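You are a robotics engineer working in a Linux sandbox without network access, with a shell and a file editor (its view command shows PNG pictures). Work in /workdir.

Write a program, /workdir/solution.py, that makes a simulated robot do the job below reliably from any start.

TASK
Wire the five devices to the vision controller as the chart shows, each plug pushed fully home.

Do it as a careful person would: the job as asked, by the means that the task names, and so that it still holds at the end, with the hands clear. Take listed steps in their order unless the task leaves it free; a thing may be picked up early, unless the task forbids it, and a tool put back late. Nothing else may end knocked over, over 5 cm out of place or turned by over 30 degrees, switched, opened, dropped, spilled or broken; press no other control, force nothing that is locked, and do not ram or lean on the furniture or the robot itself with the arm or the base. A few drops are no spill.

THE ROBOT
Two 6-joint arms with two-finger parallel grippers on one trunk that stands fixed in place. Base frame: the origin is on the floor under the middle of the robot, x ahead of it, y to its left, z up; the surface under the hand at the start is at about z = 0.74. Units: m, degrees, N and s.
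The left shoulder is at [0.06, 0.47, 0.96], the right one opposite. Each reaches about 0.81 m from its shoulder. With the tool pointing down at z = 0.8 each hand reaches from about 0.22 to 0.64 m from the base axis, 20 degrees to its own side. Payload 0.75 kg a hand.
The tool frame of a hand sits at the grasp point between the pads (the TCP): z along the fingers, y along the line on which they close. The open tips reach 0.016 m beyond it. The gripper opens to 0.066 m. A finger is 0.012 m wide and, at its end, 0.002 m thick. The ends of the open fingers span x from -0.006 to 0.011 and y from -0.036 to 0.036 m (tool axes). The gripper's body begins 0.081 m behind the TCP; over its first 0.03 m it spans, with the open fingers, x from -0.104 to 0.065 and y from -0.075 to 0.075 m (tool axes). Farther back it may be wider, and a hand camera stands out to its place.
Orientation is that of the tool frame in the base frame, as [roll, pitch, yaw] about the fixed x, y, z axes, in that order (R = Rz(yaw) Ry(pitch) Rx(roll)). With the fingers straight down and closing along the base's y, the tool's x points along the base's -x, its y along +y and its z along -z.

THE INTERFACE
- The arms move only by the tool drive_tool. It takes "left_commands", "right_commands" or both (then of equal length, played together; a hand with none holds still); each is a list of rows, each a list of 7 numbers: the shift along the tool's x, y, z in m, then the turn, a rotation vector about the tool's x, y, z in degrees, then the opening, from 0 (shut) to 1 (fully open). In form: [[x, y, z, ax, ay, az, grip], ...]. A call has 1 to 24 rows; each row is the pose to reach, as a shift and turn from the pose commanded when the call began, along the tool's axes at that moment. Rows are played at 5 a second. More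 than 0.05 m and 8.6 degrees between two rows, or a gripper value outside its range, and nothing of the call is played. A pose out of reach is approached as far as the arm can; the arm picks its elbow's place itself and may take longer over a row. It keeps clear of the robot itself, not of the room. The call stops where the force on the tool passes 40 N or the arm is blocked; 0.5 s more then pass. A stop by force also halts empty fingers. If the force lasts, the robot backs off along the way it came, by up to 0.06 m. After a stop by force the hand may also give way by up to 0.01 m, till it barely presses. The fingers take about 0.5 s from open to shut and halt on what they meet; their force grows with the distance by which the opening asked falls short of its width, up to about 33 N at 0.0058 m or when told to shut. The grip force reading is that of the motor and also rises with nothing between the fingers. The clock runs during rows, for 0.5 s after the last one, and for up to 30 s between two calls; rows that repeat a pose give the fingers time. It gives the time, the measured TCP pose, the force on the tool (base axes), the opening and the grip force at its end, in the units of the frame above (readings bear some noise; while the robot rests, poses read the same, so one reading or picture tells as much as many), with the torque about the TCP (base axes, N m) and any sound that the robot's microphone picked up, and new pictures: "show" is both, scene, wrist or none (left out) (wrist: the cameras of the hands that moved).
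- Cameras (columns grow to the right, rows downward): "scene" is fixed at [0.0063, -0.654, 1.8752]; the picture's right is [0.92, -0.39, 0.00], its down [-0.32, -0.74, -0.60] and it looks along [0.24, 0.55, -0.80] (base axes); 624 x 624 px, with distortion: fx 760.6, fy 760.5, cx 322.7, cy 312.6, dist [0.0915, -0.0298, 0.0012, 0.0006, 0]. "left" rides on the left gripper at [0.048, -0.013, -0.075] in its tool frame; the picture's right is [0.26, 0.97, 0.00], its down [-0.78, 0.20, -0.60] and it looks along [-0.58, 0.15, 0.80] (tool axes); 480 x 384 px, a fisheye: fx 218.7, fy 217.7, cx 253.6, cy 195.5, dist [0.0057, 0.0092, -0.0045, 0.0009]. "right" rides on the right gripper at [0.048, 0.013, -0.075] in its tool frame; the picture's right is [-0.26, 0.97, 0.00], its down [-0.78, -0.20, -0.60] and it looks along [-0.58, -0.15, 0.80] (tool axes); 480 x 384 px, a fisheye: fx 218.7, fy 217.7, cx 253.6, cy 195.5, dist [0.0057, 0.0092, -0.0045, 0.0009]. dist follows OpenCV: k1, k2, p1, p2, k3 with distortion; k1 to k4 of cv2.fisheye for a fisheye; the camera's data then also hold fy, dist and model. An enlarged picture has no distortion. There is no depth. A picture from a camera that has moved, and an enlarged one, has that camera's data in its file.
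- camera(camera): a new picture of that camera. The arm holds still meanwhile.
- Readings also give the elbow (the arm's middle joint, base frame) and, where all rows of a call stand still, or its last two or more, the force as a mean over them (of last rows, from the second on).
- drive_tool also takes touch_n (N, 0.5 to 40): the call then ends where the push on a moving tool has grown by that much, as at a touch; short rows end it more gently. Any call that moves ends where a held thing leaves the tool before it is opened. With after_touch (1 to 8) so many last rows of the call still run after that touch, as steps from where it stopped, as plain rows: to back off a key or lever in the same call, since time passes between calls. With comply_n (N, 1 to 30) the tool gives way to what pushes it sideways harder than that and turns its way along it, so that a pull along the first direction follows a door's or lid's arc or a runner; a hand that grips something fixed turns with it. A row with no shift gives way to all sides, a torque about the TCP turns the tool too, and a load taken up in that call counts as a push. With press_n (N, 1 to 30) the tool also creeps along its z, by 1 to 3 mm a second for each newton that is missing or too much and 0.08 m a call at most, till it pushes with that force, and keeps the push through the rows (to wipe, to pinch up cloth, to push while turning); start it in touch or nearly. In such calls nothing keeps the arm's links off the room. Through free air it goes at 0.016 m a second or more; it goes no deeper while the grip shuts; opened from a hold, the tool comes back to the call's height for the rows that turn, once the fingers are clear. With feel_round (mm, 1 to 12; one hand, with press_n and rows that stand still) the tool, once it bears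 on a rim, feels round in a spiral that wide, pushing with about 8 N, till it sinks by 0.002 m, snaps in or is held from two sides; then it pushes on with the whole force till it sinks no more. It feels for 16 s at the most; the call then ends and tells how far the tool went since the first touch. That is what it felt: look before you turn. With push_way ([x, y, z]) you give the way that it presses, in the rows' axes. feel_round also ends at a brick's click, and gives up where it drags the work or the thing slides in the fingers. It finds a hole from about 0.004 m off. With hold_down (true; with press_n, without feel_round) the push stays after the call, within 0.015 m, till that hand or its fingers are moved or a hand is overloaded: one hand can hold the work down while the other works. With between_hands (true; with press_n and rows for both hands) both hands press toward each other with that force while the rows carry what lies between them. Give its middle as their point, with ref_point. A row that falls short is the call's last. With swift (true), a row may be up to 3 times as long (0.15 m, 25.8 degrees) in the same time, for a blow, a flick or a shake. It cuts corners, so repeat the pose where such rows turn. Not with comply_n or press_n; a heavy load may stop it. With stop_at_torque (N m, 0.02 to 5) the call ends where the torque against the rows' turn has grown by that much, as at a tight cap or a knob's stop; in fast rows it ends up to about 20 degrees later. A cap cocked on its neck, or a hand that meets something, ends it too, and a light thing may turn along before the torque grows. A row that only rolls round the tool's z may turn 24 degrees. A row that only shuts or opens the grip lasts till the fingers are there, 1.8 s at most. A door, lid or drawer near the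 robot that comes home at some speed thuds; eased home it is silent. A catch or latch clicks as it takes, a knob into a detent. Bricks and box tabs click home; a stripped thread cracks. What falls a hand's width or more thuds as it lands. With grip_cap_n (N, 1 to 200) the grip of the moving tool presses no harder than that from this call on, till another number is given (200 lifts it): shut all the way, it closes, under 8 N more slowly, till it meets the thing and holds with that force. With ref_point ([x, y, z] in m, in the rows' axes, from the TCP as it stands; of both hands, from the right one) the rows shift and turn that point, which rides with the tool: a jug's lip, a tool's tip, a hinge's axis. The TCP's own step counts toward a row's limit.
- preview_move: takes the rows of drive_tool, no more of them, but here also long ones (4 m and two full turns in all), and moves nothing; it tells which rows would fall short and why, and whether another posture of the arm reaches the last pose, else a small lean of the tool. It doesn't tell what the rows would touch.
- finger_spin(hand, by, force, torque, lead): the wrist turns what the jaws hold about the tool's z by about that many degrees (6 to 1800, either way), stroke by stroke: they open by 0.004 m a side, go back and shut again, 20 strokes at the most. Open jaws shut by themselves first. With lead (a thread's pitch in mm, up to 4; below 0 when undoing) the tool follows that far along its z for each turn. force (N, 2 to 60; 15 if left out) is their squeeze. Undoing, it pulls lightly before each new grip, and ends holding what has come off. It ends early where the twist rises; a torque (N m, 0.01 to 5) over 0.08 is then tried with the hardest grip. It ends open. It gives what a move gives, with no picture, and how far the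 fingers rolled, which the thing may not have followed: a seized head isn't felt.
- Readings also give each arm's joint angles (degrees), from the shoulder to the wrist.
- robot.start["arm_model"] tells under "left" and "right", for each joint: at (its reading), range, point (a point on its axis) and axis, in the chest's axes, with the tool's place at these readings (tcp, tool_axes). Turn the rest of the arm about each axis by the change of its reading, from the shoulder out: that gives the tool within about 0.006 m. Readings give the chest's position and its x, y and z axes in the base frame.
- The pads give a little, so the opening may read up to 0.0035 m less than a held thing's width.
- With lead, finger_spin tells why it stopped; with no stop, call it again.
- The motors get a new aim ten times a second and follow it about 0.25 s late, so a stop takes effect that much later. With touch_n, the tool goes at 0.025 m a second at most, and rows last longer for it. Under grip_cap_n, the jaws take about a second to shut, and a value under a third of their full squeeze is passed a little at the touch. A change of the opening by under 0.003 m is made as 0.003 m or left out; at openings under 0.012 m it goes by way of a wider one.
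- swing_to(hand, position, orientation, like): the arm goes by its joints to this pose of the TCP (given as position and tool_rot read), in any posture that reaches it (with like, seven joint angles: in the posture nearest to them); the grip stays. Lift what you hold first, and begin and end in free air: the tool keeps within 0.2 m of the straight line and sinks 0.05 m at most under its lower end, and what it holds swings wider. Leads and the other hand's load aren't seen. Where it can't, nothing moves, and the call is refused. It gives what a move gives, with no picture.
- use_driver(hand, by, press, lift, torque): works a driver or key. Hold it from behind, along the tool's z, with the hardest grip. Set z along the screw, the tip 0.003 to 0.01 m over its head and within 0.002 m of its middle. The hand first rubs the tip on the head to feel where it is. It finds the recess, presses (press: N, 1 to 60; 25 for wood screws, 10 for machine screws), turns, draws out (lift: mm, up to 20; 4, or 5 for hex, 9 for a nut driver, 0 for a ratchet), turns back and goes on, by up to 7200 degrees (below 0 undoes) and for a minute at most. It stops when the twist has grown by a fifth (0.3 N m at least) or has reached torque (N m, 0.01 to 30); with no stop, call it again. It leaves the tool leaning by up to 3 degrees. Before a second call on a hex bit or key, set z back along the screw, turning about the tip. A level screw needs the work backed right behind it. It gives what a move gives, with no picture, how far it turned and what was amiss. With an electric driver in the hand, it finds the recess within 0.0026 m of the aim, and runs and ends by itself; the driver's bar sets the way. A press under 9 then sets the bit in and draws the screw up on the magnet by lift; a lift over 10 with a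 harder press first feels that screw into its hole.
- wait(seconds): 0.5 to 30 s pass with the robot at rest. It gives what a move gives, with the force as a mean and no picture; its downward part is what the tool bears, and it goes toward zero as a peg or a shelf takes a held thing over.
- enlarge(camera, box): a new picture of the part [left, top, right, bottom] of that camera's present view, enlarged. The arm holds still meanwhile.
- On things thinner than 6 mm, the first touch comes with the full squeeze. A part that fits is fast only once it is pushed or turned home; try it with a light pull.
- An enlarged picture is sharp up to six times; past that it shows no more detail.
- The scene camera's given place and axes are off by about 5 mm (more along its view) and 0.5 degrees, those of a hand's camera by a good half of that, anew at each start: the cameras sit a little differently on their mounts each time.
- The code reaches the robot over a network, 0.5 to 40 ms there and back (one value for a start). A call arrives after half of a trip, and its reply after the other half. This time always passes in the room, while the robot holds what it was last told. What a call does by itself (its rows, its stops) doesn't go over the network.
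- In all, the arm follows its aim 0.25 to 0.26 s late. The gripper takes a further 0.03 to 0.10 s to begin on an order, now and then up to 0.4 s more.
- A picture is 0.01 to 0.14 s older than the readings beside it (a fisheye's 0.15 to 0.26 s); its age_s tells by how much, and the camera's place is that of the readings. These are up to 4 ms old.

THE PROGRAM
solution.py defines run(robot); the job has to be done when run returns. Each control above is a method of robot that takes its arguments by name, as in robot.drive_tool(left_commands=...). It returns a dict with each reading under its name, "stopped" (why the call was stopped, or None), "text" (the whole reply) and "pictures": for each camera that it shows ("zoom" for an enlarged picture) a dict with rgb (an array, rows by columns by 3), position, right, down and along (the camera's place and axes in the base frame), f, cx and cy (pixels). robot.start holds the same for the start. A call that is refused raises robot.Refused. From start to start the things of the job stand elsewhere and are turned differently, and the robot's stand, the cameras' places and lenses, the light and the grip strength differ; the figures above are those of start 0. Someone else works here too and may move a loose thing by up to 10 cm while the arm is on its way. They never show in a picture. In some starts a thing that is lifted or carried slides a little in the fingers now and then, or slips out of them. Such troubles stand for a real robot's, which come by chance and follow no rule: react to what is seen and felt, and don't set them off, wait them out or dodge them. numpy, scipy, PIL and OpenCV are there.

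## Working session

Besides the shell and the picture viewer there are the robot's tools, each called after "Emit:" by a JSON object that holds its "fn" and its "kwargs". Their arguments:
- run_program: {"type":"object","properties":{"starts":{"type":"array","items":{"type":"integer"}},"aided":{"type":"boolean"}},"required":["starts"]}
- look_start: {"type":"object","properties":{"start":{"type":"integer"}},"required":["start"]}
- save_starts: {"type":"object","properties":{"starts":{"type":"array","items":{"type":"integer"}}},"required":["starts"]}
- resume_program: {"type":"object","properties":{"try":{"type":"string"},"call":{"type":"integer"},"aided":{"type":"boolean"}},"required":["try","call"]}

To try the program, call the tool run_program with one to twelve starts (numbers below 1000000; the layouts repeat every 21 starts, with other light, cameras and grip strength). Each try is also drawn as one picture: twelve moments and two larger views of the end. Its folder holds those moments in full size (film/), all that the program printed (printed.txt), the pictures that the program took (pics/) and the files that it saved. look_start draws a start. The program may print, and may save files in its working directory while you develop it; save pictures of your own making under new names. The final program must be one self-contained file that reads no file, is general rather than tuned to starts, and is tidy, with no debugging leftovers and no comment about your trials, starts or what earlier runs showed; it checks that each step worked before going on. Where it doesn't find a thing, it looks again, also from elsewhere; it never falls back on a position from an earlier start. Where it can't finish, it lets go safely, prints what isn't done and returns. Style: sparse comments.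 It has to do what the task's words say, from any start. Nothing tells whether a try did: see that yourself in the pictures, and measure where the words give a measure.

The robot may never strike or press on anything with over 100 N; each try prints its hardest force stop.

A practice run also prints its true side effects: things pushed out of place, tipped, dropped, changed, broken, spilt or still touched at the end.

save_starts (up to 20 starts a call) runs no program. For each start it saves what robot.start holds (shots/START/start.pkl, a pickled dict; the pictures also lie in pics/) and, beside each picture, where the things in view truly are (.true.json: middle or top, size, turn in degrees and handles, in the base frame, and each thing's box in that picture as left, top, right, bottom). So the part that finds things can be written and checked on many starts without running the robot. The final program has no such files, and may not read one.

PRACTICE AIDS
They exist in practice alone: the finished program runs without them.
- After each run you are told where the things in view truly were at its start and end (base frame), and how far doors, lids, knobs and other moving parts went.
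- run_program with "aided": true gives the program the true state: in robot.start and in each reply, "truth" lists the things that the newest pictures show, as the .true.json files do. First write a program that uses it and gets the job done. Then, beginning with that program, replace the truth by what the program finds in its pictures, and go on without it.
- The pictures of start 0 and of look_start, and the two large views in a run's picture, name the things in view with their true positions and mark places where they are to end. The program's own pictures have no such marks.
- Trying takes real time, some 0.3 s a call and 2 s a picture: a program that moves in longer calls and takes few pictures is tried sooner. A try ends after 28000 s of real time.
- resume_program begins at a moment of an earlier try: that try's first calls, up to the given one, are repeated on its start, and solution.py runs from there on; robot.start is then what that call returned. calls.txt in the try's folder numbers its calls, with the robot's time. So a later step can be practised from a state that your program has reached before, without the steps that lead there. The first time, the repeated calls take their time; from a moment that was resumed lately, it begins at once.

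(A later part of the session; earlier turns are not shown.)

View /workdir/view/a.png

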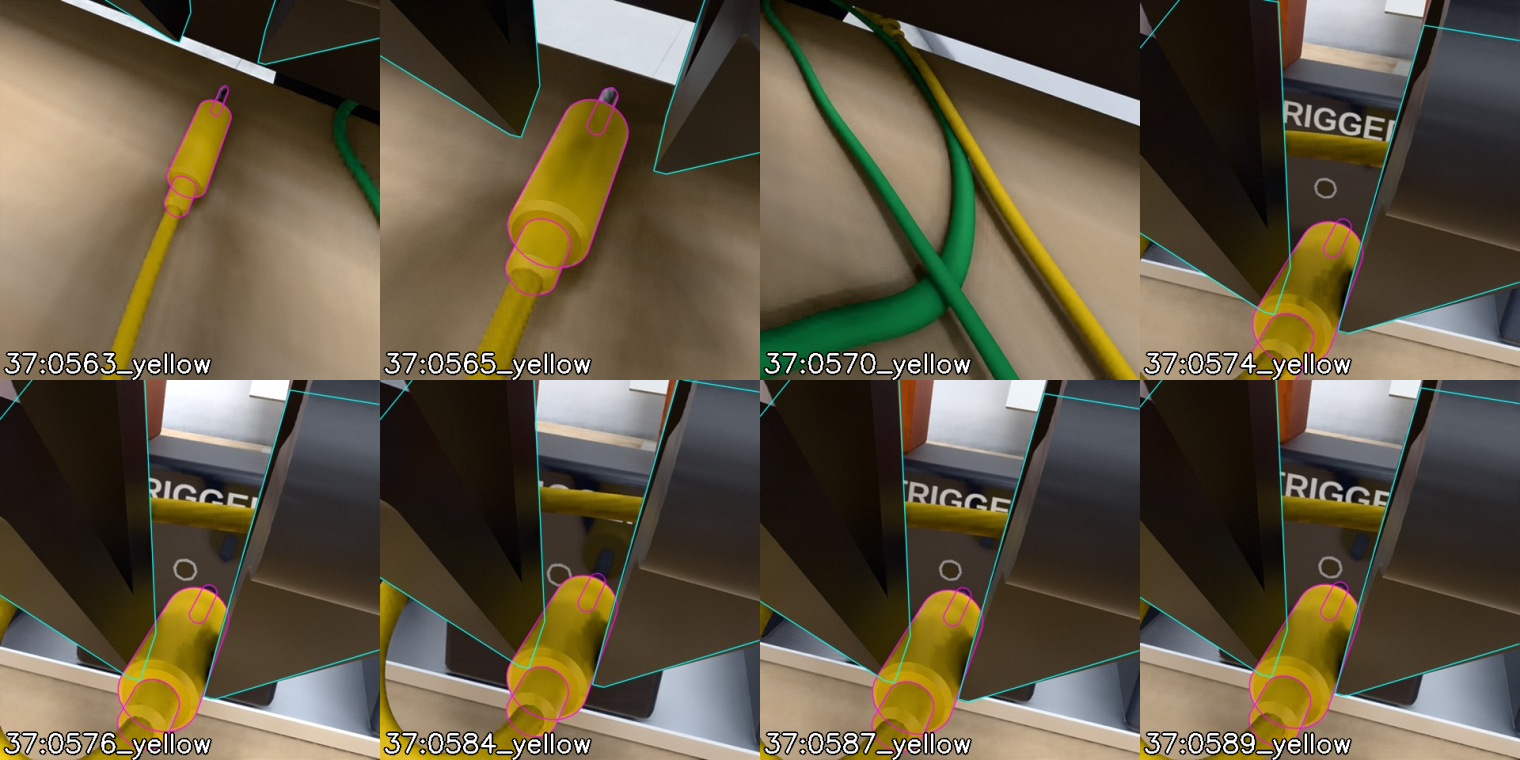

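View /workdir/view/b.png

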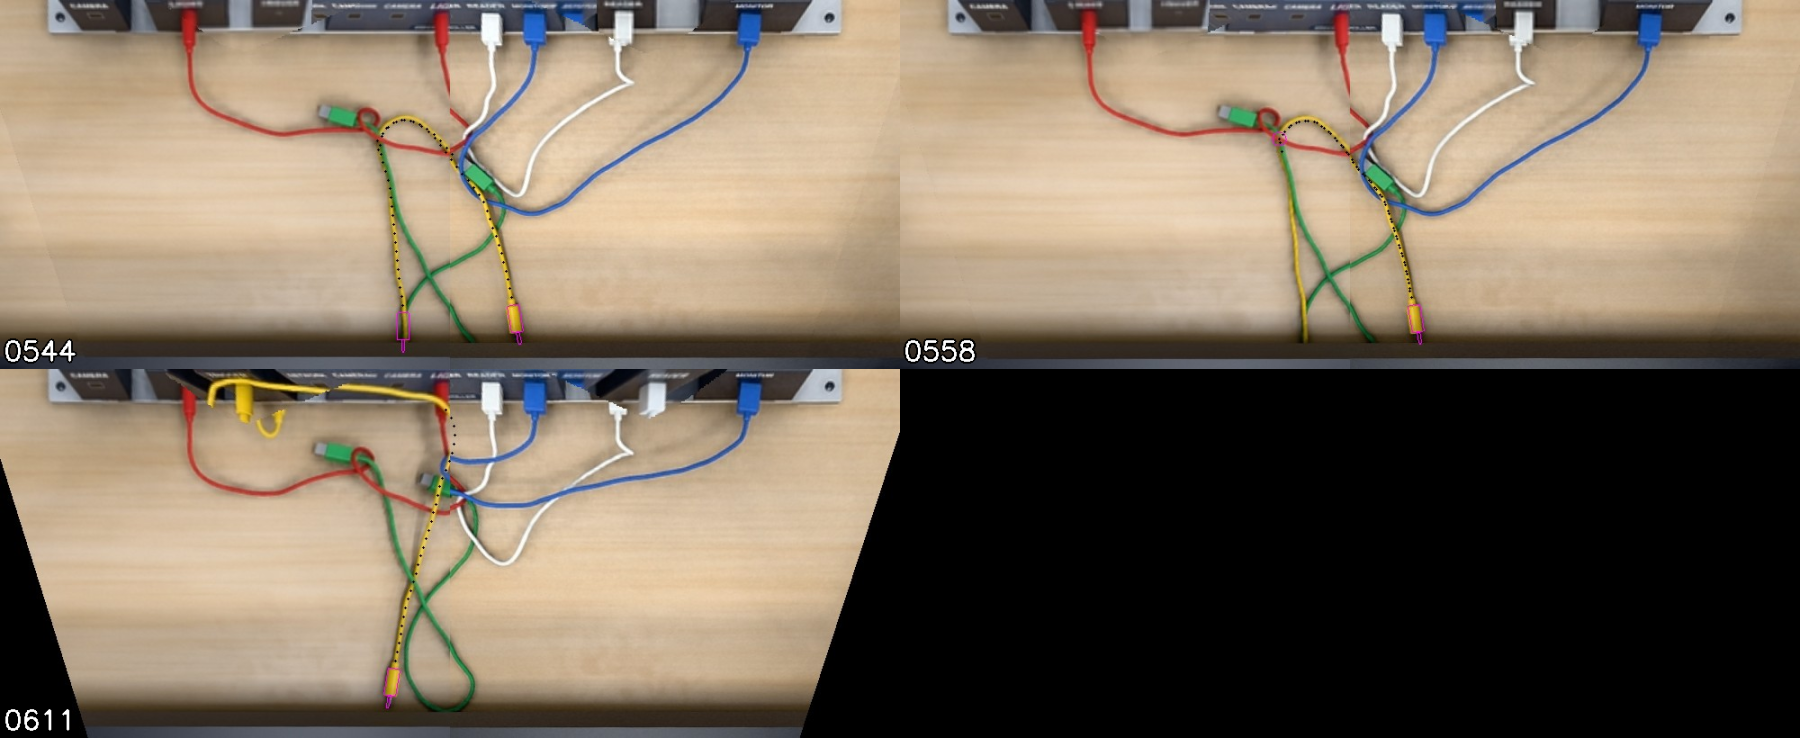

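```bash
cd /workdir && wc -l src/*.py && cat src/80_job.py
```

```text
   160 src/10_geometry.py
    24 src/20_glyphs.py
   160 src/21_face.py
   197 src/30_plugs.py
    50 src/40_space.py
   190 src/50_arm.py
   169 src/60_cell.py
   174 src/65_table.py
   433 src/70_plugging.py
    99 src/75_handover.py
   445 src/80_job.py
  2101 total


# ---------------------------------------------------------------- plugging in

# newtons, and degrees by which the plug is rocked
PUSHES = ((6, 0), (10, 0), (13, 0), (16, 0), (19, 0), (22, 0), (22, 1.5), (22, -1.5), (25, 0), (25, 2), (25, -2), (28, 0))


class Plugging(Handover):

    def align(self, arm, kind, held, y, belief):
        """Looks between the fingers: corrects the arm's pose by the lettering and the plug's by its outline."""
        pic = arm.look((place(self.rig, [0, y, 0.016]) + place(arm.pose @ held, kind.middle)) / 2, 140)
        guess = inv(self.rig) @ arm.camera
        if belief is None:
            prior = spread(0.003, 0.5 * DEG)
        else:
            step = inv(guess) @ belief[0]
            drift = spread(0.2 * MM + 0.015 * np.linalg.norm(step[:3, 3]), 0.1 * DEG)
            prior = np.linalg.inv(adjoint(step) @ np.linalg.inv(belief[1]) @ adjoint(step).T + np.linalg.inv(drift))
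        camera, info, good = fit_face([pic], guess, prior, (0.006, 0.002, 0.0012))
        before = arm.pose @ held @ shift(kind.tip)  #D
        arm.stands_at(self.rig @ camera)
        log('face', len(good), (arm.pose @ held @ shift(kind.tip) - before)[:3, 3] * 1000)  #D
        return self.refit(arm, pic, kind, held), (camera, prior + info)

    def refit(self, arm, pic, kind, held):
        """The plug's pose in the fingers, or None where it doesn't show there."""
        if not arm.holds(kind):
            return None
        close = spread((0.002, 0.0005, 0.0015), np.array([2, 4, 1]) * DEG)
        wide = spread((0.004, 0.0007, 0.003), np.array([3, 10, 2]) * DEG)
        fits = [fit_plug(arm, pic, kind, arm.pose @ held, close, (12, 8, 5, 3, 3))]
        for angles in ((-10, 10), (-25, 25, -40, 40)):
            if max(share for _, share in fits) < 0.7:
                guesses = [frame(None, PAD) @ turn(1, a * DEG) @ frame(None, -PAD) @ held @ shift(x)
                           for x in (-0.003, 0.003) for a in angles]
                fits += [fit_plug(arm, pic, kind, arm.pose @ guess, wide, (24, 16, 8, 5, 3, 3)) for guess in guesses]
        P, share = max(fits, key=lambda f: f[1])
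        show_plug(arm, pic, kind, P)  #D
        log('held', share, inv(held) @ inv(arm.pose) @ P)  #D
        return inv(arm.pose) @ P if share > 0.4 else None

    def at(self, kind, held, y, roll, depth, up=0.0):
        """The tool's pose with the held plug's tip that deep in the socket at y."""
        return self.socket(y) @ shift(depth - kind.tip, 0, up) @ turn(0, roll) @ inv(held)

    def tip(self, arm, kind, held, y):
        """Where the held plug's tip is in the frame of the socket at y."""
        return place(inv(self.socket(y)) @ arm.pose @ held, [kind.tip, 0, 0])

    def push(self, arm, T, nose, newtons, way=None):
        """Heads for T, ready to bear that force on the nose along the sockets' axis; the waist gives 6.3 N m at most."""
        q = arm.posture(T)
        if q is None:
            return False
        along, across = self.rig[:3, 0] @ jacobian(arm.hand, q, nose), self.rig[:3, 1] @ jacobian(arm.hand, q, nose)
        sideways = (np.clip(newtons * along[0], -6.3, 6.3) - newtons * along[0]) / across[0]
        return arm.follow([q], step=0.012, torque=newtons * along + sideways * across, way=way, learn=0)

    def press_home(self, arm, kind, held, y, roll, way=None, most=28):
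        """Pushes a plug that has entered its socket harder and harder until it snaps in."""
        heard, nose = len(self.heard), place(held, [kind.tip / 2, 0, 0])
        for newtons, rock in PUSHES:
            depth = min(self.tip(arm, kind, held, y)[0] + 0.004, kind.tip + MM)
            T = self.socket(y) @ turn(2, rock * DEG) @ inv(self.socket(y)) @ self.at(kind, held, y, roll, depth)
            moved = self.push(arm, T, nose, newtons, way)
            log('push', newtons, lie(inv(self.socket(y)) @ arm.pose @ held @ shift(kind.tip)), arm.force)  #D
            astray = np.linalg.norm(self.tip(arm, kind, held, y)[1:]) > 0.004
            if not moved or astray or 'snap' in self.heard[heard:] or newtons >= most or np.linalg.norm(arm.force) > 37:
                break
        self.push(arm, arm.pose, nose, 5)
        log('relax', self.tip(arm, kind, held, y) * 1000, arm.force)  #D
        return 'snap' in self.heard[heard:]

    def insert(self, arm, kind, held, y, roll):
        """Plugs the held plug into the socket at y; returns whether to leave it there, and the grip on it."""
        belief = None

        def at(depth, up=0.0):
            return self.at(kind, held, y, roll, depth, up)

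        def tip():
            return self.tip(arm, kind, held, y)

        def look():
            nonlocal held, belief
            found, belief = self.align(arm, kind, held, y, belief)
            held = held if found is None else found
            return found is not None

        def state(tag): log(tag, lie(inv(self.socket(y)) @ arm.pose @ held @ shift(kind.tip)), 'F', arm.force, 'w', arm.width * 1000)  #D
        self.travel(arm, at(-0.035, 0.02), step=0.025)
        look()
        for attempt in range(4):
            if not arm.holds(kind) or not self.reaches(arm, at(kind.tip), kind.width, 0):
                break
            if attempt or arm.adrift:
                arm.anchor()
            arm.move(at(-0.014, 0.001), step=0.012)
            state('near')  #D
            seen = look()
            way = arm.run_up(at(-0.013), at(-0.005))
            state('at')  #D
            if not (look() or seen and arm.holds(kind)):
                break
            for _ in range(4):
                if np.linalg.norm(tip()[1:]) > 0.45 * MM:
                    way = arm.run_up(at(-0.011), at(-0.003))
                    state('at')  #D
            heard = len(self.heard)
            for depth, newtons in ((0.001, 0), (0.003, 2), (0.005, 4)):
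                if tip()[0] < 0.0025:
                    self.push(arm, at(depth), place(held, [kind.tip, 0, 0]), newtons, way)
                    state('touch')  #D
            if tip()[0] < 0.002 and np.linalg.norm(tip()[1:]) < 0.003:
                arm.feel_round(held[:3, 0])
                state('felt')  #D
            snapped = 'snap' in self.heard[heard:]
            if snapped or tip()[0] > 0.002 and np.linalg.norm(tip()[1:]) < 0.004:
                snapped |= self.press_home(arm, kind, held, y, roll, way, 6 if snapped else 28)
            if not snapped:
                look()
            if snapped or not arm.holds(kind) or tip()[0] > 0.005 and np.linalg.norm(tip()[1:]) < 0.003:
                if not snapped: log('entered')  #D
                return True, held
            state('missed')  #D
            clear = frame(None, -self.rig[:3, 0] * (max(0, tip()[0]) + 0.004)) @ arm.pose
            arm.move(clear, at(-0.02, 0.002), step=0.008, learn=0)
        return False, held

    def seating(self, arm, kind, y, size=170):
        """The plug's pose in the frame of the socket at y, as a picture shows it; None where it shows no plug there."""
        arm.fix = np.eye(4)
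        pic = arm.look(place(self.rig, [-0.01, y, 0.003]), size)
        camera, _, good = fit_face([pic], inv(self.rig) @ arm.camera, spread(0.004, 0.7 * DEG), (0.009, 0.003, 0.0012))
        arm.stands_at(self.rig @ camera)
        fits, prior = [], spread((0.004, 0.0007, 0.0007), np.array([3, 4, 5]) * DEG)
        for out, yaw in product((0, kind.tip / 2), (0, 8, -8)):
            if not fits or max(share for _, share in fits) < 0.8:
                fits.append(fit_plug(arm, pic, kind, self.socket(y) @ turn(2, yaw * DEG) @ shift(-out), prior))
        P, share = max(fits, key=lambda f: f[1])
        show_plug(arm, pic, kind, P)  #D
        log('gap' if size == 170 else 'high', len(good), share, lie(inv(self.socket(y)) @ P))  #D
        return inv(self.socket(y)) @ P if share > 0.45 and len(good) > 2 else None

    def grips(self, kind, y):
        """The ways to serve the socket at y, best first: (cost, arm, pitch, roll about the plug)."""
        grips = []
        for arm in self.arms.values():
            lever = abs(self.socket(y)[1, 3] - shoulder(arm.hand)[1])
            for pitch in np.arange(15, 41, 5) * DEG:
                for roll in np.array([0, -15, -30] if kind.round else [0]) * DEG * SIDE[arm.hand]:
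                    poses = [self.socket(y) @ shift(x, 0, z) @ turn(0, roll) @ grasp(kind, pitch) for x, z in ((0.003, 0), (-0.05, 0.02))]
                    if all(self.reaches(arm, T, kind.width + SPARE) for T in poses):
                        cost = sum(strain(arm.posture(T)) for T in poses) + abs(pitch / DEG - 28) / 15 + abs(roll) * 2 + 5 * lever
                        grips.append((cost, arm, pitch, roll))
        return sorted(grips, key=lambda g: g[0])

    def confirm(self, arm, kind, y, pitch, roll, slack):
        """From just above a plug in its socket: sees that it is home, and pushes it home if it isn't."""
        G, gap = turn(0, roll) @ grasp(kind, pitch), None
        for attempt in range(4):
            S = self.seating(arm, kind, y)
            gap = None if S is None else -S[0, 3]
            if attempt == 3 or gap is not None and gap < slack + 0.25 * MM * attempt:
                break
            if gap is None:
                arm.move(self.socket(y) @ shift(-0.02 - 0.008 * attempt, 0.004 * (-1) ** attempt, 0.045) @ G, opening=0.045)
                continue
            askew = heading(S) * (abs(heading(S)) > 5 * DEG)
            P = self.socket(y) @ shift(-gap) @ turn(2, askew)
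            arm.move(shift(z=0.018) @ P @ G, step=0.015, opening=kind.width + SPARE + 0.02 * abs(askew))
            arm.move(P @ G, step=0.008)
            held = squared(inv(arm.pose) @ P)
            arm.grip(0, rows=3)
            if arm.holds(kind):
                self.press_home(arm, kind, held, y, roll, most=13 + 3 * attempt if gap < 0.002 else 28)
            self.let_go(arm, kind)
        return gap is not None and gap < 0.002

    def revisit(self, kind, y):
        """Goes down to see whether a plug is home in the socket at y."""
        self.seated.pop(y, None)
        _, arm, pitch, roll = self.grips(kind, y)[0]
        arm.fix = np.eye(4)
        self.travel(arm, self.socket(y) @ shift(-0.01, 0, 0.04) @ turn(0, roll) @ grasp(kind, pitch), kind.width + SPARE, 0.88)
        if self.confirm(arm, kind, y, pitch, roll, 0.8 * MM):
            self.seated[y] = kind

    def looks_home(self, kind, y, slack):
        """The same from so high up that the fingers touch no cord, from several sides if in doubt."""
        arm, gaps = self.arms['left' if y > 0 else 'right'], []
        for aside in np.array([0.02, 0.06, -0.02]) * SIDE[arm.hand]:
            arm.fix = np.eye(4)
            poses = [self.socket(y) @ shift(x, aside, 0.105) @ tool_axes(pitch * DEG)
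                     for x, pitch in ((-0.045, 20), (-0.045, 30), (-0.06, 10))]
            T = next((T for T in poses if self.reaches(arm, T, 0.045, 0.015)), None)
            S = self.seating(arm, kind, y, 130) if T is not None and self.travel(arm, T, 0.045, 0.88) else None
            gaps += [] if S is None else [-S[0, 3]]
            if gaps and np.mean(gaps) < slack:
                return True
        return False


# ---------------------------------------------------------------- the job

ORDER = ('white', 'red', 'blue', 'yellow', 'green')


class Errand:
    """A loose end, the socket that it is for, the ways to serve that socket and the cost of doing it first."""

    def __init__(self, job, end, other):
        self.end, self.other, self.cost = end, other, 0.0
        sockets = job.free_sockets(end.kind)
        self.y = min(sockets, key=abs)
        if other:
            # The left end goes to the left socket, or the lead would twist; the near socket comes first, to drag it least.
            self.y = max(sockets) if end.offside(other, end.plug[:3, 3]) > 0 else min(sockets)
            self.cost = 4 * (not other.seen) + min(5, 25 * max(0, np.linalg.norm((job.socket(self.y) - other.plug)[:2, 3]) - 0.3))
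            self.cost += 14 * end.endangers(other, job.socket(self.y)[:3, 3])
        self.grips = job.grips(end.kind, self.y)
        self.handles = sorted(job.handles(end), key=lambda h: h[0])


class Job(Plugging):

    def free_sockets(self, kind):
        return [y for y in (DEVICES[kind.device], PORTS[kind.device]) if y not in self.seated]

    def direct(self, errand):
        """The grasps with which the hand that serves the socket takes the plug: (cost, action, its arguments)."""
        for cost, handle in errand.handles:
            suits = handle.back == REAR if handle.rolled else 0.015 < handle.back < 0.022 and not handle.covered()
            if handle.body and handle.clear and suits:
                cost += errand.cost + (1 if handle.rolled else 3 * (handle.lift > 0)) - errand.grips[0][0]
                option = self.easiest(handle, [(cost + c + handle.skew(a), arm, pitch, a, roll)
                                               for c, arm, pitch, roll in errand.grips[:10] for a in handle.leans()])
                if option:
                    yield option[0], self.plug_in, errand, handle, *option[1:]

    def passed(self, errand):
        """The grasps with which the other hand takes the plug by its front to pass it on."""
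        for cost, handle in errand.handles:
            if handle.back == FRONT and handle.clear:
                cost += errand.cost + (-1 if handle.rolled else 6) - errand.grips[0][0]
                grips = {g[1].hand: g for g in errand.grips[::-1]}.values()
                option = self.easiest(handle, [(cost + c + handle.skew(a) + 5 * abs(p + 30 * DEG), self.partner(taker), p, a, pitch)
                                               for c, taker, pitch, _ in grips
                                               for p in np.array([-30, -20, -10]) * DEG for a in handle.leans()])
                if option:
                    yield option[0], self.pass_on, errand, handle, *option[1:]

    def indirect(self, errand, limit):
        """The grasps with which to move an end to a better place, as far as they cost less than the limit."""
        tried = 0
        for cost, handle in errand.handles:
            cost += errand.cost + 2.5 + 3 * handle.rolled + 0.3 * self.steps[handle.end.kind.colour]
            if tried >= 6 or cost + 1 > limit:
                break
            liked = 25 * DEG if handle.body and not handle.lift else 10 * DEG
            pitches = np.array([30, 20, 10, 0, -10, -20][:3 if handle.shape is BOOT else 4 if handle.lift else 6]) * DEG
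            for arm in self.arms.values():
                option = self.easiest(handle, [(cost + 2 * abs(p - liked * (abs(a) < 15 * DEG)) + 4 * abs(a), arm, p, a)
                                               for p in pitches for a in handle.leans()])
                if option and option[0] < limit:
                    tried += 1
                    total, _, pitch, lean = option
                    if handle.end.hangs:
                        goal = self.hoisting(arm, handle)
                        action, price = self.hoist, 2 * (9 - len(goal)) + sum(strain(arm.posture(T)) for T in goal) / 3
                    else:
                        held = inv(handle.tool(pitch, lean * (not handle.body)))
                        price, T = self.resting_place(arm, handle, held, errand.grips, errand.other)
                        action, goal = self.relocate, [] if T is None else T @ held
                    log('option', arm.hand, errand.y, total, price, handle.back, handle.along)  #D
                    if len(goal) and total + price < limit:
                        limit = total + price
                        yield limit, action, errand, handle, arm, pitch, lean, goal

    def put_back(self, errand, handle, arm, held, roll=0.0):
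        arm.fix = np.eye(4)
        T = self.resting_place(arm, handle, held, errand.grips, errand.other)[1]
        self.lay(arm, handle.shape, shift(z=0.004 * (roll != 0)) @ (handle.at @ inv(held) if T is None else T))

    def lift(self, arm, handle):
        """Raises what the hand holds, first drawing it out from under whatever lies across it."""
        if handle.covered() and not handle.tows():
            out = frame(None, -0.04 * handle.forward() * handle.at[:3, 0] + [0, 0, 0.01]) @ arm.pose
            if self.reaches(arm, out, handle.shape.width):
                arm.move(above(arm.pose, 0.008), out, step=0.012, hold=0, learn=0)
        arm.move(above(arm.pose, 0.035), step=0.012, hold=0, learn=0)

    def deliver(self, errand, handle, arm, held, pitch, roll):
        kind, y = handle.shape, errand.y
        entered, held = self.insert(arm, kind, held, y, roll)
        if arm.holds(kind) and not entered:
            self.put_back(errand, handle, arm, held)
            return False
        self.let_go(arm, kind)
        if entered and self.confirm(arm, kind, y, pitch, roll, 1.3 * MM):
            self.seated[y], self.steps[kind.colour] = kind, 0
        return y in self.seated

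    def relay(self, errand, handle, giver, held, rolled, pitch):
        """Passes a plug that is held by its front to the hand that plugs it in."""
        kind, taker = handle.shape, self.partner(giver)
        sides = range(0, 360, 90 if kind.round else 180)
        taken = self.hand_over(giver, held @ turn(0, rolled), taker, kind, pitch, (REAR, REAR + 0.003), sides)
        if taken is None:
            self.put_back(errand, handle, giver, held, rolled)
            return False
        return self.deliver(errand, handle, taker, taken, pitch, 0.0)

    def plug_in(self, errand, handle, arm, pitch, lean, roll):
        log('PLUG', handle.shape.colour, arm.hand, errand.y, lie(handle.at)[[0, 1, 5]], (handle.back, handle.lift), np.array([pitch, lean, roll, handle.roll]) / DEG)  #D
        taken, helper = self.pick(arm, handle, pitch, lean), self.partner(arm)
        if taken is None:
            return False
        seen, held, rolled = taken
        if rolled and seen.back < REAR:
            self.let_go(arm, handle.shape)
            seen.end.roll = rolled
            self.close_ups.append((handle.end.plug, seen.end))
            return False
        self.lift(arm, seen)
        if not rolled:
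            return self.deliver(errand, handle, arm, held, pitch, roll)
        taken = self.hand_over(arm, held @ turn(0, rolled), helper, handle.shape, -25 * DEG, (FRONT, FRONT - 0.002), (90, 270))
        if taken is None:
            self.put_back(errand, handle, arm, held, rolled)
            return False
        return self.relay(errand, handle, helper, taken, np.pi / 2, pitch)

    def pass_on(self, errand, handle, giver, pitch, lean, taker_pitch):
        log('PASS', handle.shape.colour, giver.hand, errand.y, lie(handle.at)[[0, 1, 5]], (handle.back, handle.lift), np.array([pitch, lean, handle.roll, taker_pitch]) / DEG)  #D
        taken = self.pick(giver, handle, pitch, lean)
        if taken is None:
            return False
        self.lift(giver, taken[0])
        return self.relay(errand, handle, giver, *taken[1:], taker_pitch)

    def relocate(self, errand, handle, arm, pitch, lean, F):
        log('MOVE', handle.end.kind.colour, arm.hand, errand.y, lie(handle.at)[[0, 1, 5]], ('tow' if handle.tows() else 'cord') + ' %.3f' % handle.along if handle.shape is CORD else (round(handle.back, 3), handle.lift), np.array([pitch, lean]) / DEG, 'to', lie(F)[[0, 1, 5]])  #D
        taken = self.pick(arm, handle, pitch, lean)
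        if taken is None:
            return False
        seen, held, rolled = taken
        self.lift(arm, handle if handle.shape is CORD else seen)
        T = shift(z=0.004 * (rolled != 0)) @ F @ (inv(held) if handle.body else handle.tool(pitch, lean))
        if self.reaches(arm, shift(z=0.005) @ T, handle.shape.width + SPARE, 0):
            self.lay(arm, handle.shape, T)
        else:
            self.put_back(errand, handle, arm, held, rolled)
        return True

    def hoist(self, errand, handle, arm, pitch, lean, poses):
        log('MOVE', handle.end.kind.colour, arm.hand, errand.y, lie(handle.at)[[0, 1, 5]], 'hoist %.3f' % handle.along, np.array([pitch, lean]) / DEG, len(poses), 'to', lie(poses[-1])[[0, 1, 2]])  #D
        if self.pick(arm, handle, pitch, lean) is None:
            return False
        arm.move(above(arm.pose, 0.03), step=0.012, hold=0, learn=0)
        if not any(arm.move(*poses, step=0.015, learn=0) for _ in range(2)):
            arm.move(poses[-1], step=0.015, learn=0)
        log('lay', lie(arm.pose), arm.width * 1000)  #D
        self.let_go(arm, CORD)
        return True

    def step(self, kind):
        """One move toward this lead's plugs being home."""
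        ends = self.loose_ends(kind)
        for y in self.free_sockets(kind):
            if any(end.shows_at(self.socket(y)) for end in ends):
                log('in socket', y)  #D
                self.revisit(kind, y)
                if y in self.seated:
                    return
        errands = [Errand(self, end, next((e for e in ends if e is not end), None)) for end in ends]
        errands = sorted((errand for errand in errands if errand.grips), key=lambda e: e.cost)
        plans = [plan for errand in errands for plan in (*self.direct(errand), *self.passed(errand))]
        for errand in errands:
            plans += self.indirect(errand, min([plan[0] for plan in plans] + [100]))
        log('errands', *[(e.y, round(float(e.cost), 1)) for e in errands], *['%.1f' % p[0] + p[1].__name__[0] for p in plans])  #D
        if not plans: log('NO PLAN')  #D
        if plans:
            _, action, errand, handle, *how = min(plans, key=lambda plan: plan[0])
            known, blind = len(self.close_ups), handle.near is handle.end
            # A first close look that only changes the plan isn't a failure.
            if not action(errand, handle, *how) and not (blind and len(self.close_ups) > known):
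                self.failed.append((handle.style, handle.point))

    def stand_down(self):
        """Lays down whatever a hand still holds and raises both hands."""
        for arm in self.arms.values():
            if arm.opening == 0 and arm.width > 0.002:
                x, _, z = place(arm.pose, PAD)
                back = shift(min(0, self.rig[0, 3] - 0.1 - x)) @ arm.pose
                arm.move(back, shift(z=TABLE + 0.01 - z) @ back, step=0.012, learn=0)
                arm.grip(arm.width + SPARE, rows=2)
            self.park(arm)

    def check_all(self, slack):
        """Looks at all plugs that are in and sees to those in doubt; returns whether there was none."""
        self.heard = ''
        doubtful = [(y, kind) for y, kind in sorted(self.seated.items()) if not self.looks_home(kind, y, slack)]
        for y, kind in doubtful:
            self.revisit(kind, y)
        return not doubtful

    def work(self):
        checks = 0
        for _ in range(150):
            pending = [KINDS[c] for c in ORDER if self.free_sockets(KINDS[c]) and self.steps[c] < 30]
            if 'pop' in self.heard:
                self.check_all(1.2 * MM)
            elif pending:
                kind, checks = min(pending, key=lambda k: self.steps[k.colour] // 12), 0
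                checkpoint(self, kind.colour)  #D
                self.steps[kind.colour] += 1
                try:
                    self.step(kind)
                except self.robot.Refused as refusal:
                    print('Refused:', refusal)
                    self.stand_down()
            elif checks == 3 or self.check_all((0.9 + 0.3 * checks) * MM) and 'pop' not in self.heard:
                break
            else:
                checks += 1

    def undone(self):
        return [f'{kind.colour} lead to the {name} {kind.device} socket' for kind in KINDS.values()
                for name, sockets in (("device's", DEVICES), ("controller's", PORTS)) if sockets[kind.device] not in self.seated]


def run(robot):
    job = Job(robot)
    try:
        if job.set_up():
            job.work()
    finally:
        job.stand_down()
        print('Not done: ' + '; '.join(job.undone()) if job.undone() else 'All ten plugs are home.')
        log('SEATED', len(job.seated), job.steps)  #D
        checkpoint(job, 'end')  #D
        show_table(job, job.overlook(0.17), [])  #D
```

```bash
cd /workdir && cat src/50_arm.py src/60_cell.py
```

```text
# ---------------------------------------------------------------- the arms

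STIFFNESS = np.array([60.0, 265, 280, 75, 190, 30])


def jacobian(hand, q, point):
    """How a point of the tool moves with each joint."""
    return np.array([place(forward(hand, q + k * 1e-6), point) - place(forward(hand, q), point) for k in np.eye(6)]).T / 1e-6


def trail(hand, q, way):
    """How far the joints rest behind their command after going that way: sag, and friction that grows with the load."""
    elbow, wrist, tool = links(hand, q)
    outward = turn(2, q[0])[:3, 0]
    moment = np.cross(place(tool, [0, 0, -0.106]) - wrist[:3, 3], [0, 0, -1])
    at_elbow = moment @ elbow[:3, 1] + 1.22 * (wrist - elbow)[:3, 3] @ outward
    at_shoulder = at_elbow + 1.85 * (elbow[:3, 3] - shoulder(hand)) @ outward
    load = np.array([0, at_shoulder, at_elbow, moment @ wrist[:3, 2], moment @ wrist[:3, 1], 0])
    friction = np.array([0.106, 0.122, 0.305, 0.092, 0.145, 0.16]) + np.abs(load) * [0, 0.97, 0.19, 0, 0, 0]
    return (way * friction - load * [0, 1.55, 1.3, 5.0, 2.9, 0]) * DEG


def sweep(hand, q0, q1, step):
    """Postures from q0 to q1, no farther apart than a row may be."""
    n = int(np.abs(q1 - q0).max() / (7 * DEG)) + 1
    while True:
        path = [q0 + (q1 - q0) * i / n for i in range(n + 1)]
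        poses = [forward(hand, q) for q in path]
        d = np.array([untwist(inv(A) @ B) for A, B in zip(poses, poses[1:])])
        over = max(np.linalg.norm(d[:, :3], axis=1).max() / step, np.linalg.norm(d[:, 3:], axis=1).max() / (7 * DEG))
        if over <= 1:
            return path[1:]
        n = int(n * over) + 1


class Arm:
    """One arm. Poses are those of the true tool; the readings differ from them by calibrated joint offsets."""

    def __init__(self, cell, hand):
        self.cell, self.hand = cell, hand
        self.offsets, self.bias, self.fix, self.outlook = np.zeros(6), np.zeros(6), np.eye(4), np.eye(4)
        start = cell.robot.start
        self.note(start)
        self.command, self.opening, self.adrift, self.parked = self.read, self.width, True, False
        self.lens = Picture(start['pictures'][hand])
        self.mount = self.rated_mount = inv(self.read) @ self.lens.pose
        self.wood = np.array([200.0, 165, 125])

    def note(self, reply):
        h = self.hand
        self.width, self.force = reply[h + '_width'], np.array(reply[h + '_contact_force'])
        self.q = np.radians(np.delete(reply[h + '_joint angles'], 2)) * np.where([1, 0, 0, 1, 0, 1], -SIDE[h], 1)
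        self.reading(frame(Rotation.from_euler('xyz', reply[h + '_tool_rot'], degrees=True).as_matrix(), reply[h + '_position']))

    def reading(self, T):
        self.read, q = T, joints(self.hand, T)
        if q is not None and np.abs(q - self.q).max() < 5 * DEG:
            self.q = q

    def model(self, q, offsets=None):
        return forward(self.hand, q + (self.offsets if offsets is None else offsets))

    @property
    def pose(self):
        return self.fix @ self.model(self.q)

    @property
    def camera(self):
        return self.pose @ self.mount

    def stands_at(self, camera):
        """Corrects the pose so that the camera is there."""
        self.fix = camera @ inv(self.mount) @ inv(self.model(self.q))

    def holds(self, kind):
        return self.width > kind.height - 0.004

    def posture(self, T):
        """The readings at which the true tool is at T."""
        q = joints(self.hand, inv(self.fix) @ T)
        return None if q is None else q - self.offsets

    def play(self, poses, opening=None, **options):
        self.opening = self.opening if opening is None else opening
        self.parked, grip = False, float(np.clip(self.opening / 0.066, 0, 1))
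        for i in range(0, len(poses), 24):
            steps = [untwist(inv(self.command) @ T) * np.repeat([1, 1 / DEG], 3) for T in poses[i:i + 24]]
            reply = self.cell.call('drive_tool', **{self.hand + '_commands': [[*map(float, s), grip] for s in steps]}, **options)
            self.command = poses[i:i + 24][-1]
            if reply['stopped'] or any('out of reach' in key for key in reply):
                log('STOP', self.hand, reply['stopped'], [(k, v) for k, v in reply.items() if 'out of reach' in k])  #D
                self.drift()
                return False
        return True

    def drift(self):
        """After a stop the command is only known to be one at which the arm rests where it is."""
        self.command, self.adrift = forward(self.hand, self.q + trail(self.hand, self.q, 0)), True

    def follow(self, postures, hold=1, step=0.03, torque=0.0, way=None, learn=0.6, **options):
        """Goes through the postures, commanded ahead by what the joints trail and by what a load bends them."""
        start = joints(self.hand, self.command)
        corners, last = [self.q if start is None else start], self.q
        self.bias = self.bias * min(1, np.exp(0.2 - np.abs(postures[-1] - last).max() / (15 * DEG)))
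        for q in postures:
            going = np.clip((q - last) / (0.03 * DEG), -1, 1) if way is None else way
            corners.append(q + self.bias + trail(self.hand, q, going) + torque / STIFFNESS)
            last = q
        path = [q for a, b in zip(corners, corners[1:]) for q in sweep(self.hand, a, b, step)]
        done = self.play([forward(self.hand, q) for q in path + path[-1:] * hold], **options)
        if done and np.linalg.norm((self.read - forward(self.hand, last))[:3, 3]) < 8 * MM:
            self.bias = np.clip(self.bias + learn * (last - self.q), -DEG, DEG)
        return done

    def run_up(self, start, T):
        """Comes to T from about start with every joint running one way, so that friction acts alike each time."""
        first, goal = self.posture(start), self.posture(T)
        if first is None or goal is None:
            return None
        way = np.where(goal < first, -1, 1)
        first = goal - way * np.maximum(np.abs(goal - first), 0.5 * DEG)
        self.follow([first, first, goal], step=0.006, learn=0.9)
        return way

    def move(self, *poses, **options):
        postures = [self.posture(T) for T in poses]
        return all(q is not None for q in postures) and self.follow(postures, **options)

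    def grip(self, opening, rows=1):
        return self.play([self.command] * rows, opening)

    def feel_round(self, way):
        """Feels for a hole that lies this way in the tool's axes, and stays there in light touch."""
        self.cell.call('drive_tool', **{self.hand + '_commands': [[0] * 7] * 2}, press_n=8, feel_round=3, push_way=way.tolist())
        self.drift()
        self.command = self.command @ frame(None, 0.003 * way)
        self.anchor()

    def anchor(self):
        """Sets the command outright, since it wanders from call to call and a stop leaves it unknown."""
        q, self.adrift = joints(self.hand, self.command), True
        if q is not None:
            angles = Rotation.from_matrix(self.command[:3, :3]).as_euler('xyz', degrees=True)
            like = np.insert(np.degrees(q) * np.where([1, 0, 0, 1, 0, 1], -SIDE[self.hand], 1), 2, 0)
            with suppress(self.cell.robot.Refused):
                self.cell.call('swing_to', hand=self.hand, position=self.command[:3, 3].tolist(),
                               orientation=angles.tolist(), like=like.tolist())
                self.adrift = False
            if self.adrift: log('REFUSED swing')  #D

    def look(self, at=None, size=120):
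        """The whole fisheye picture, or an enlarged one round a point of the room."""
        if at is None:
            pic = Picture(self.cell.call('camera', camera=self.hand)['pictures'][self.hand])
        else:
            middle, size = self.lens.project(place(inv(self.camera), at)), np.array(size)
            corner = np.clip(middle - size / 2, 0, np.array(self.lens.gray.shape[::-1]) - size).astype(int)
            box = [int(v) for v in (*corner, *(corner + size))]
            pic = Picture(self.cell.call('enlarge', camera=self.hand, box=box)['pictures']['zoom'])
        self.reading(pic.pose @ inv(self.rated_mount))
        return pic

    def finger_covers(self, pic):
        return [hull(pic, inv(self.mount), finger)[1] for finger in fingers(self.width)]

    def find_mount(self, pic):
        """Where the camera sits on the hand, from the fingertips' outline against the table."""
        def outline(T):
            X, uv, normal, part = silhouette(pic, T, fingers(self.width), spacing=4 if pic.fisheye else 8)
            keep = X[:, 2] > -0.022
            return X[keep], uv[keep], normal[keep], part[keep]

        self.wood = wood_colour(pic, self.wood)
        best = 0, None
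        for guess in (self.mount, self.rated_mount):
            T, _, share = fit_outline(pic, inv(guess), spread(0.004, 0.3 * DEG), outline, lambda v: likeness(v, 'dark', self.wood),
                                      (12, 8, 5, 3, 3) if pic.fisheye else (24, 16, 8, 4, 3))
            best = max(best, (share, inv(T)), key=lambda b: b[0])
        if best[0] > 0.5:
            self.mount = best[1]
        log('mount', self.hand, best[0], inv(self.rated_mount) @ self.mount, self.wood)  #D
        return best[0]


def wood_colour(pic, default):
    r, g, b = pic.rgb[::4, ::4].reshape(-1, 3).T.astype(float)
    wood = (r > 90) & (r > 1.05 * g) & (r < 1.45 * g) & (g > 1.05 * b) & (g < 1.7 * b)
    return np.median([r[wood], g[wood], b[wood]], axis=1) if wood.mean() > 0.08 else default


# ---------------------------------------------------------------- the work cell

class Cell:
    """Both arms, the rig's place and the calibration that ties them together."""

    def __init__(self, robot):
        self.robot, self.heard = robot, ''
        self.arms = {h: Arm(self, h) for h in HANDS}
        self.views, self.seated = [], {}
        self.rig = shift(0.52, 0, SOCKET_Z)

    def call(self, name, **arguments):
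        reply = getattr(self.robot, name)(**arguments)
        self.heard += str(reply.get('heard') or '')
        if reply.get('heard'): log('HEARD', reply['heard'])  #D
        if 'left_position' in reply:
            for arm in self.arms.values():
                arm.note(reply)
        return reply

    def remember(self, arm, camera, info):
        slack = np.linalg.inv(spread(0.8 * MM, 0.2 * DEG))
        weight = np.linalg.inv(np.linalg.inv(info + spread(1, 10)) * 0.15 + slack)
        self.views.append((arm, arm.q.copy(), camera, inv(arm.mount), np.linalg.cholesky(weight).T))

    def calibrate(self):
        """Fits the rig's place and both arms' joint offsets to all views of the lettering."""
        def rig_at(x):
            return shift(x[0], x[1], SOCKET_Z) @ turn(2, x[2])

        def errors(x):
            rig = rig_at(x)
            return np.array([L @ untwist(inv(rig @ camera) @ arm.model(q, x[3 + 6 * HANDS.index(arm.hand):][:6]) @ inv(back))
                             for arm, q, camera, back, L in self.views])

        usual = np.r_[0.52, np.zeros(14)]
        prior = 1 / np.r_[0.05, 0.1, 3 * DEG, np.tile([1.2, 0.8, 0.8, 3, 3, 3], 2) * DEG] ** 2
        x = np.r_[self.rig[:2, 3], heading(self.rig), *(self.arms[h].offsets for h in HANDS)]
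        for i in range(4):
            e = errors(x)
            w = np.repeat(1 / (1 + (e ** 2).sum(1) / 30) if i > 1 else np.ones(len(e)), 6)
            if i in (0, 1):
                J = np.stack([(errors(x + k * 1e-6) - e).ravel() for k in np.eye(15)], 1) / 1e-6
            x -= np.linalg.solve(J.T @ (J * w[:, None]) + np.diag(prior), J.T @ (w * e.ravel()) + prior * (x - usual))
        self.rig = rig_at(x)
        for i, h in enumerate(HANDS):
            self.arms[h].offsets, self.arms[h].fix = x[3 + 6 * i:][:6], np.eye(4)
        return np.linalg.norm(errors(x), axis=1)

    def room(self, T, width):
        """The hand's least distance from the rig and the plugs in it."""
        plugs = [((-0.038, y - 0.009, -0.006), (0, y + 0.009, 0.006)) for y in self.seated]
        return box_distance(place(inv(self.rig) @ T, hand_points(width)), np.array([*RIG_BOXES, *plugs]))

    def socket(self, y):
        return self.rig @ shift(0, y)

    def reaches(self, arm, T, width, clear=0.004):
        """Whether the hand can stand at T; the robot keeps its own guess of the hand off the platform too."""
        q = arm.posture(T)
        if ease(q) <= 0:
            return False
        X = hand_points(width)
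        return (place(T, X)[:, 2].min() > TABLE - 0.004 and place(T, HOUSING)[:, 2].min() > TABLE + 0.01
                and self.room(T, width) > clear
                and box_distance(place(T, X), PLATFORM) > 0.005 + clear
                and box_distance(place(forward(arm.hand, q), X), PLATFORM) > 0.009 + clear)

    def partner(self, arm):
        return next(other for other in self.arms.values() if other is not arm)

    def travel(self, arm, T, opening=None, height=0.83, step=0.04):
        """Takes the tool to T over whatever stands between, with the other arm out of the way."""
        self.park(self.partner(arm))
        return self.carry(arm, T, opening, height, step)

    def carry(self, arm, T, opening, height, step):
        def raised(q, z):
            q = q.copy()
            for _ in range(3):
                tool = arm.model(q)
                q[1] -= max(0, z - tool[2, 3]) / np.linalg.norm((tool[:3, 3] - shoulder(arm.hand))[:2])
            return q

        goal, width = arm.posture(T), max(arm.opening, arm.width, opening or 0)
        if goal is None:
            return False
        for z in height + np.array([0, 0.02, 0.04, 0.07, 0.1, 0.14, 0.18]):
            corners = [raised(arm.q, z), raised(goal, z), goal]
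            way = [arm.model(q) for q in sweep(arm.hand, *corners[:2], 0.025)]
            if all(A[2, 3] > height - 0.015 and self.room(A, width) > 0.012
                   and box_distance(place(A, hand_points(width)), PLATFORM) > 0.02 for A in way):
                break
        if arm.adrift:
            arm.follow(corners[:1], hold=0, step=step)
            arm.anchor()
        corners = [q for q, before in zip(corners, [arm.q] + corners) if np.abs(q - before).max() > 0.3 * DEG]
        return arm.follow(corners or [goal], step=step, opening=opening)

    def park(self, arm):
        """Raises the hand out of the other's way, to where its camera overlooks its half of the table."""
        if not arm.parked:
            s = SIDE[arm.hand]
            arm.fix = np.eye(4)
            T = shift(0.335, 0.22 * s, 1.17) @ tool_axes(0, -15 * DEG * s)
            if self.carry(arm, T, None, 0.88, 0.048) or self.carry(arm, T, None, 0.92, 0.048):
                arm.anchor()
            arm.grip(0)
            arm.parked = True

    def find_outlook(self, arm):
        """Corrects the parked camera's pose by the controller's lettering."""
        self.park(arm)
        y = -0.05 * SIDE[arm.hand]
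        pics = [arm.look(place(self.rig, [0, v, 0.005]), 80) for v in (0, y)]
        guess = inv(self.rig) @ arm.camera
        start, _, good = search_face(pics[0], guess)
        found = np.concatenate([good, match_face(pics[1:], start, 0.003)]) if len(good) >= 8 else []
        if len(found):
            camera, _, good = solve_face(guess, found, spread(0.002, 1.5 * DEG))
            arm.outlook = self.rig @ camera @ inv(guess) @ inv(self.rig)
            log('outlook', arm.hand, len(found), len(good), inv(guess) @ camera)  #D
        for pic in pics: show('outlook', pic)  #D

    def sight(self, arm, y, wide=False):
        """Looks at the lettering round y on the rig and adds the view to the calibration."""
        pics = [arm.look(place(self.rig, [0, y, 0.005]), 200)]
        guess = inv(self.rig) @ arm.camera
        camera, info, good = fit_face(pics, guess, spread(0.02, 0.1), (0.008, 0.003, 0.0012))
        if wide or len(good) < 8:
            camera, info, good = max((camera, info, good), search_face(pics[0], guess), key=lambda f: len(f[2]))
            camera, info, good = fit_face(pics, camera, spread(0.02, 0.1), (0.002, 0.0012))
        log('sight', arm.hand, y, len(good), inv(guess) @ camera)  #D
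        if len(good) < (16 if wide else 7):
            return False
        self.remember(arm, camera, info)
        self.calibrate()
        return True

    def set_up(self):
        """Finds each camera's place on its hand, the rig's place and the arms' offsets."""
        for arm in self.arms.values():
            arm.find_mount(arm.lens)
            for x, y in ((0.36, 0.36), (0.3, 0.45), (0.4, 0.25)):
                self.carry(arm, shift(x, y * SIDE[arm.hand], 0.98) @ tool_axes(-15 * DEG), 0.066, 0.95, 0.048)
                if arm.find_mount(arm.look(arm.pose[:3, 3], 200)) > 0.75:
                    break
        if not all(self.survey_rig(arm) for arm in self.arms.values()):
            return False
        for arm in self.arms.values():
            self.find_outlook(arm)
        return True

    def survey_rig(self, arm):
        s = SIDE[arm.hand]
        for x, y, z in ((0.38, 0.06, 0.9), (0.4, -0.02, 0.89), (0.38, 0.12, 0.89), (0.42, 0.04, 0.87)):
            self.travel(arm, shift(x, y * s, z) @ tool_axes(55 * DEG, -15 * DEG * s), step=0.048)
            if self.sight(arm, np.clip(-self.rig[1, 3], -0.06, 0.06), wide=True):
                break
        else:
            return False
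        for y, aside, pitch, yaw in ((0.066, 0.0, 30, 0), (0.11, -0.05, 25, 35), (0.19, 0.08, 20, -40), (0.3, 0.0, 20, 0)):
            T = self.rig @ shift(-0.08, (y + aside) * s, 0.06) @ tool_axes(pitch * DEG, yaw * DEG * s)
            if self.reaches(arm, T, 0.066) and self.travel(arm, T):
                self.sight(arm, min((v for _, v in LABELS), key=lambda v: abs(v - y * s)))
        log('rig', lie(self.rig), [a.offsets / DEG for a in self.arms.values()], self.calibrate())  #D
        return True
```

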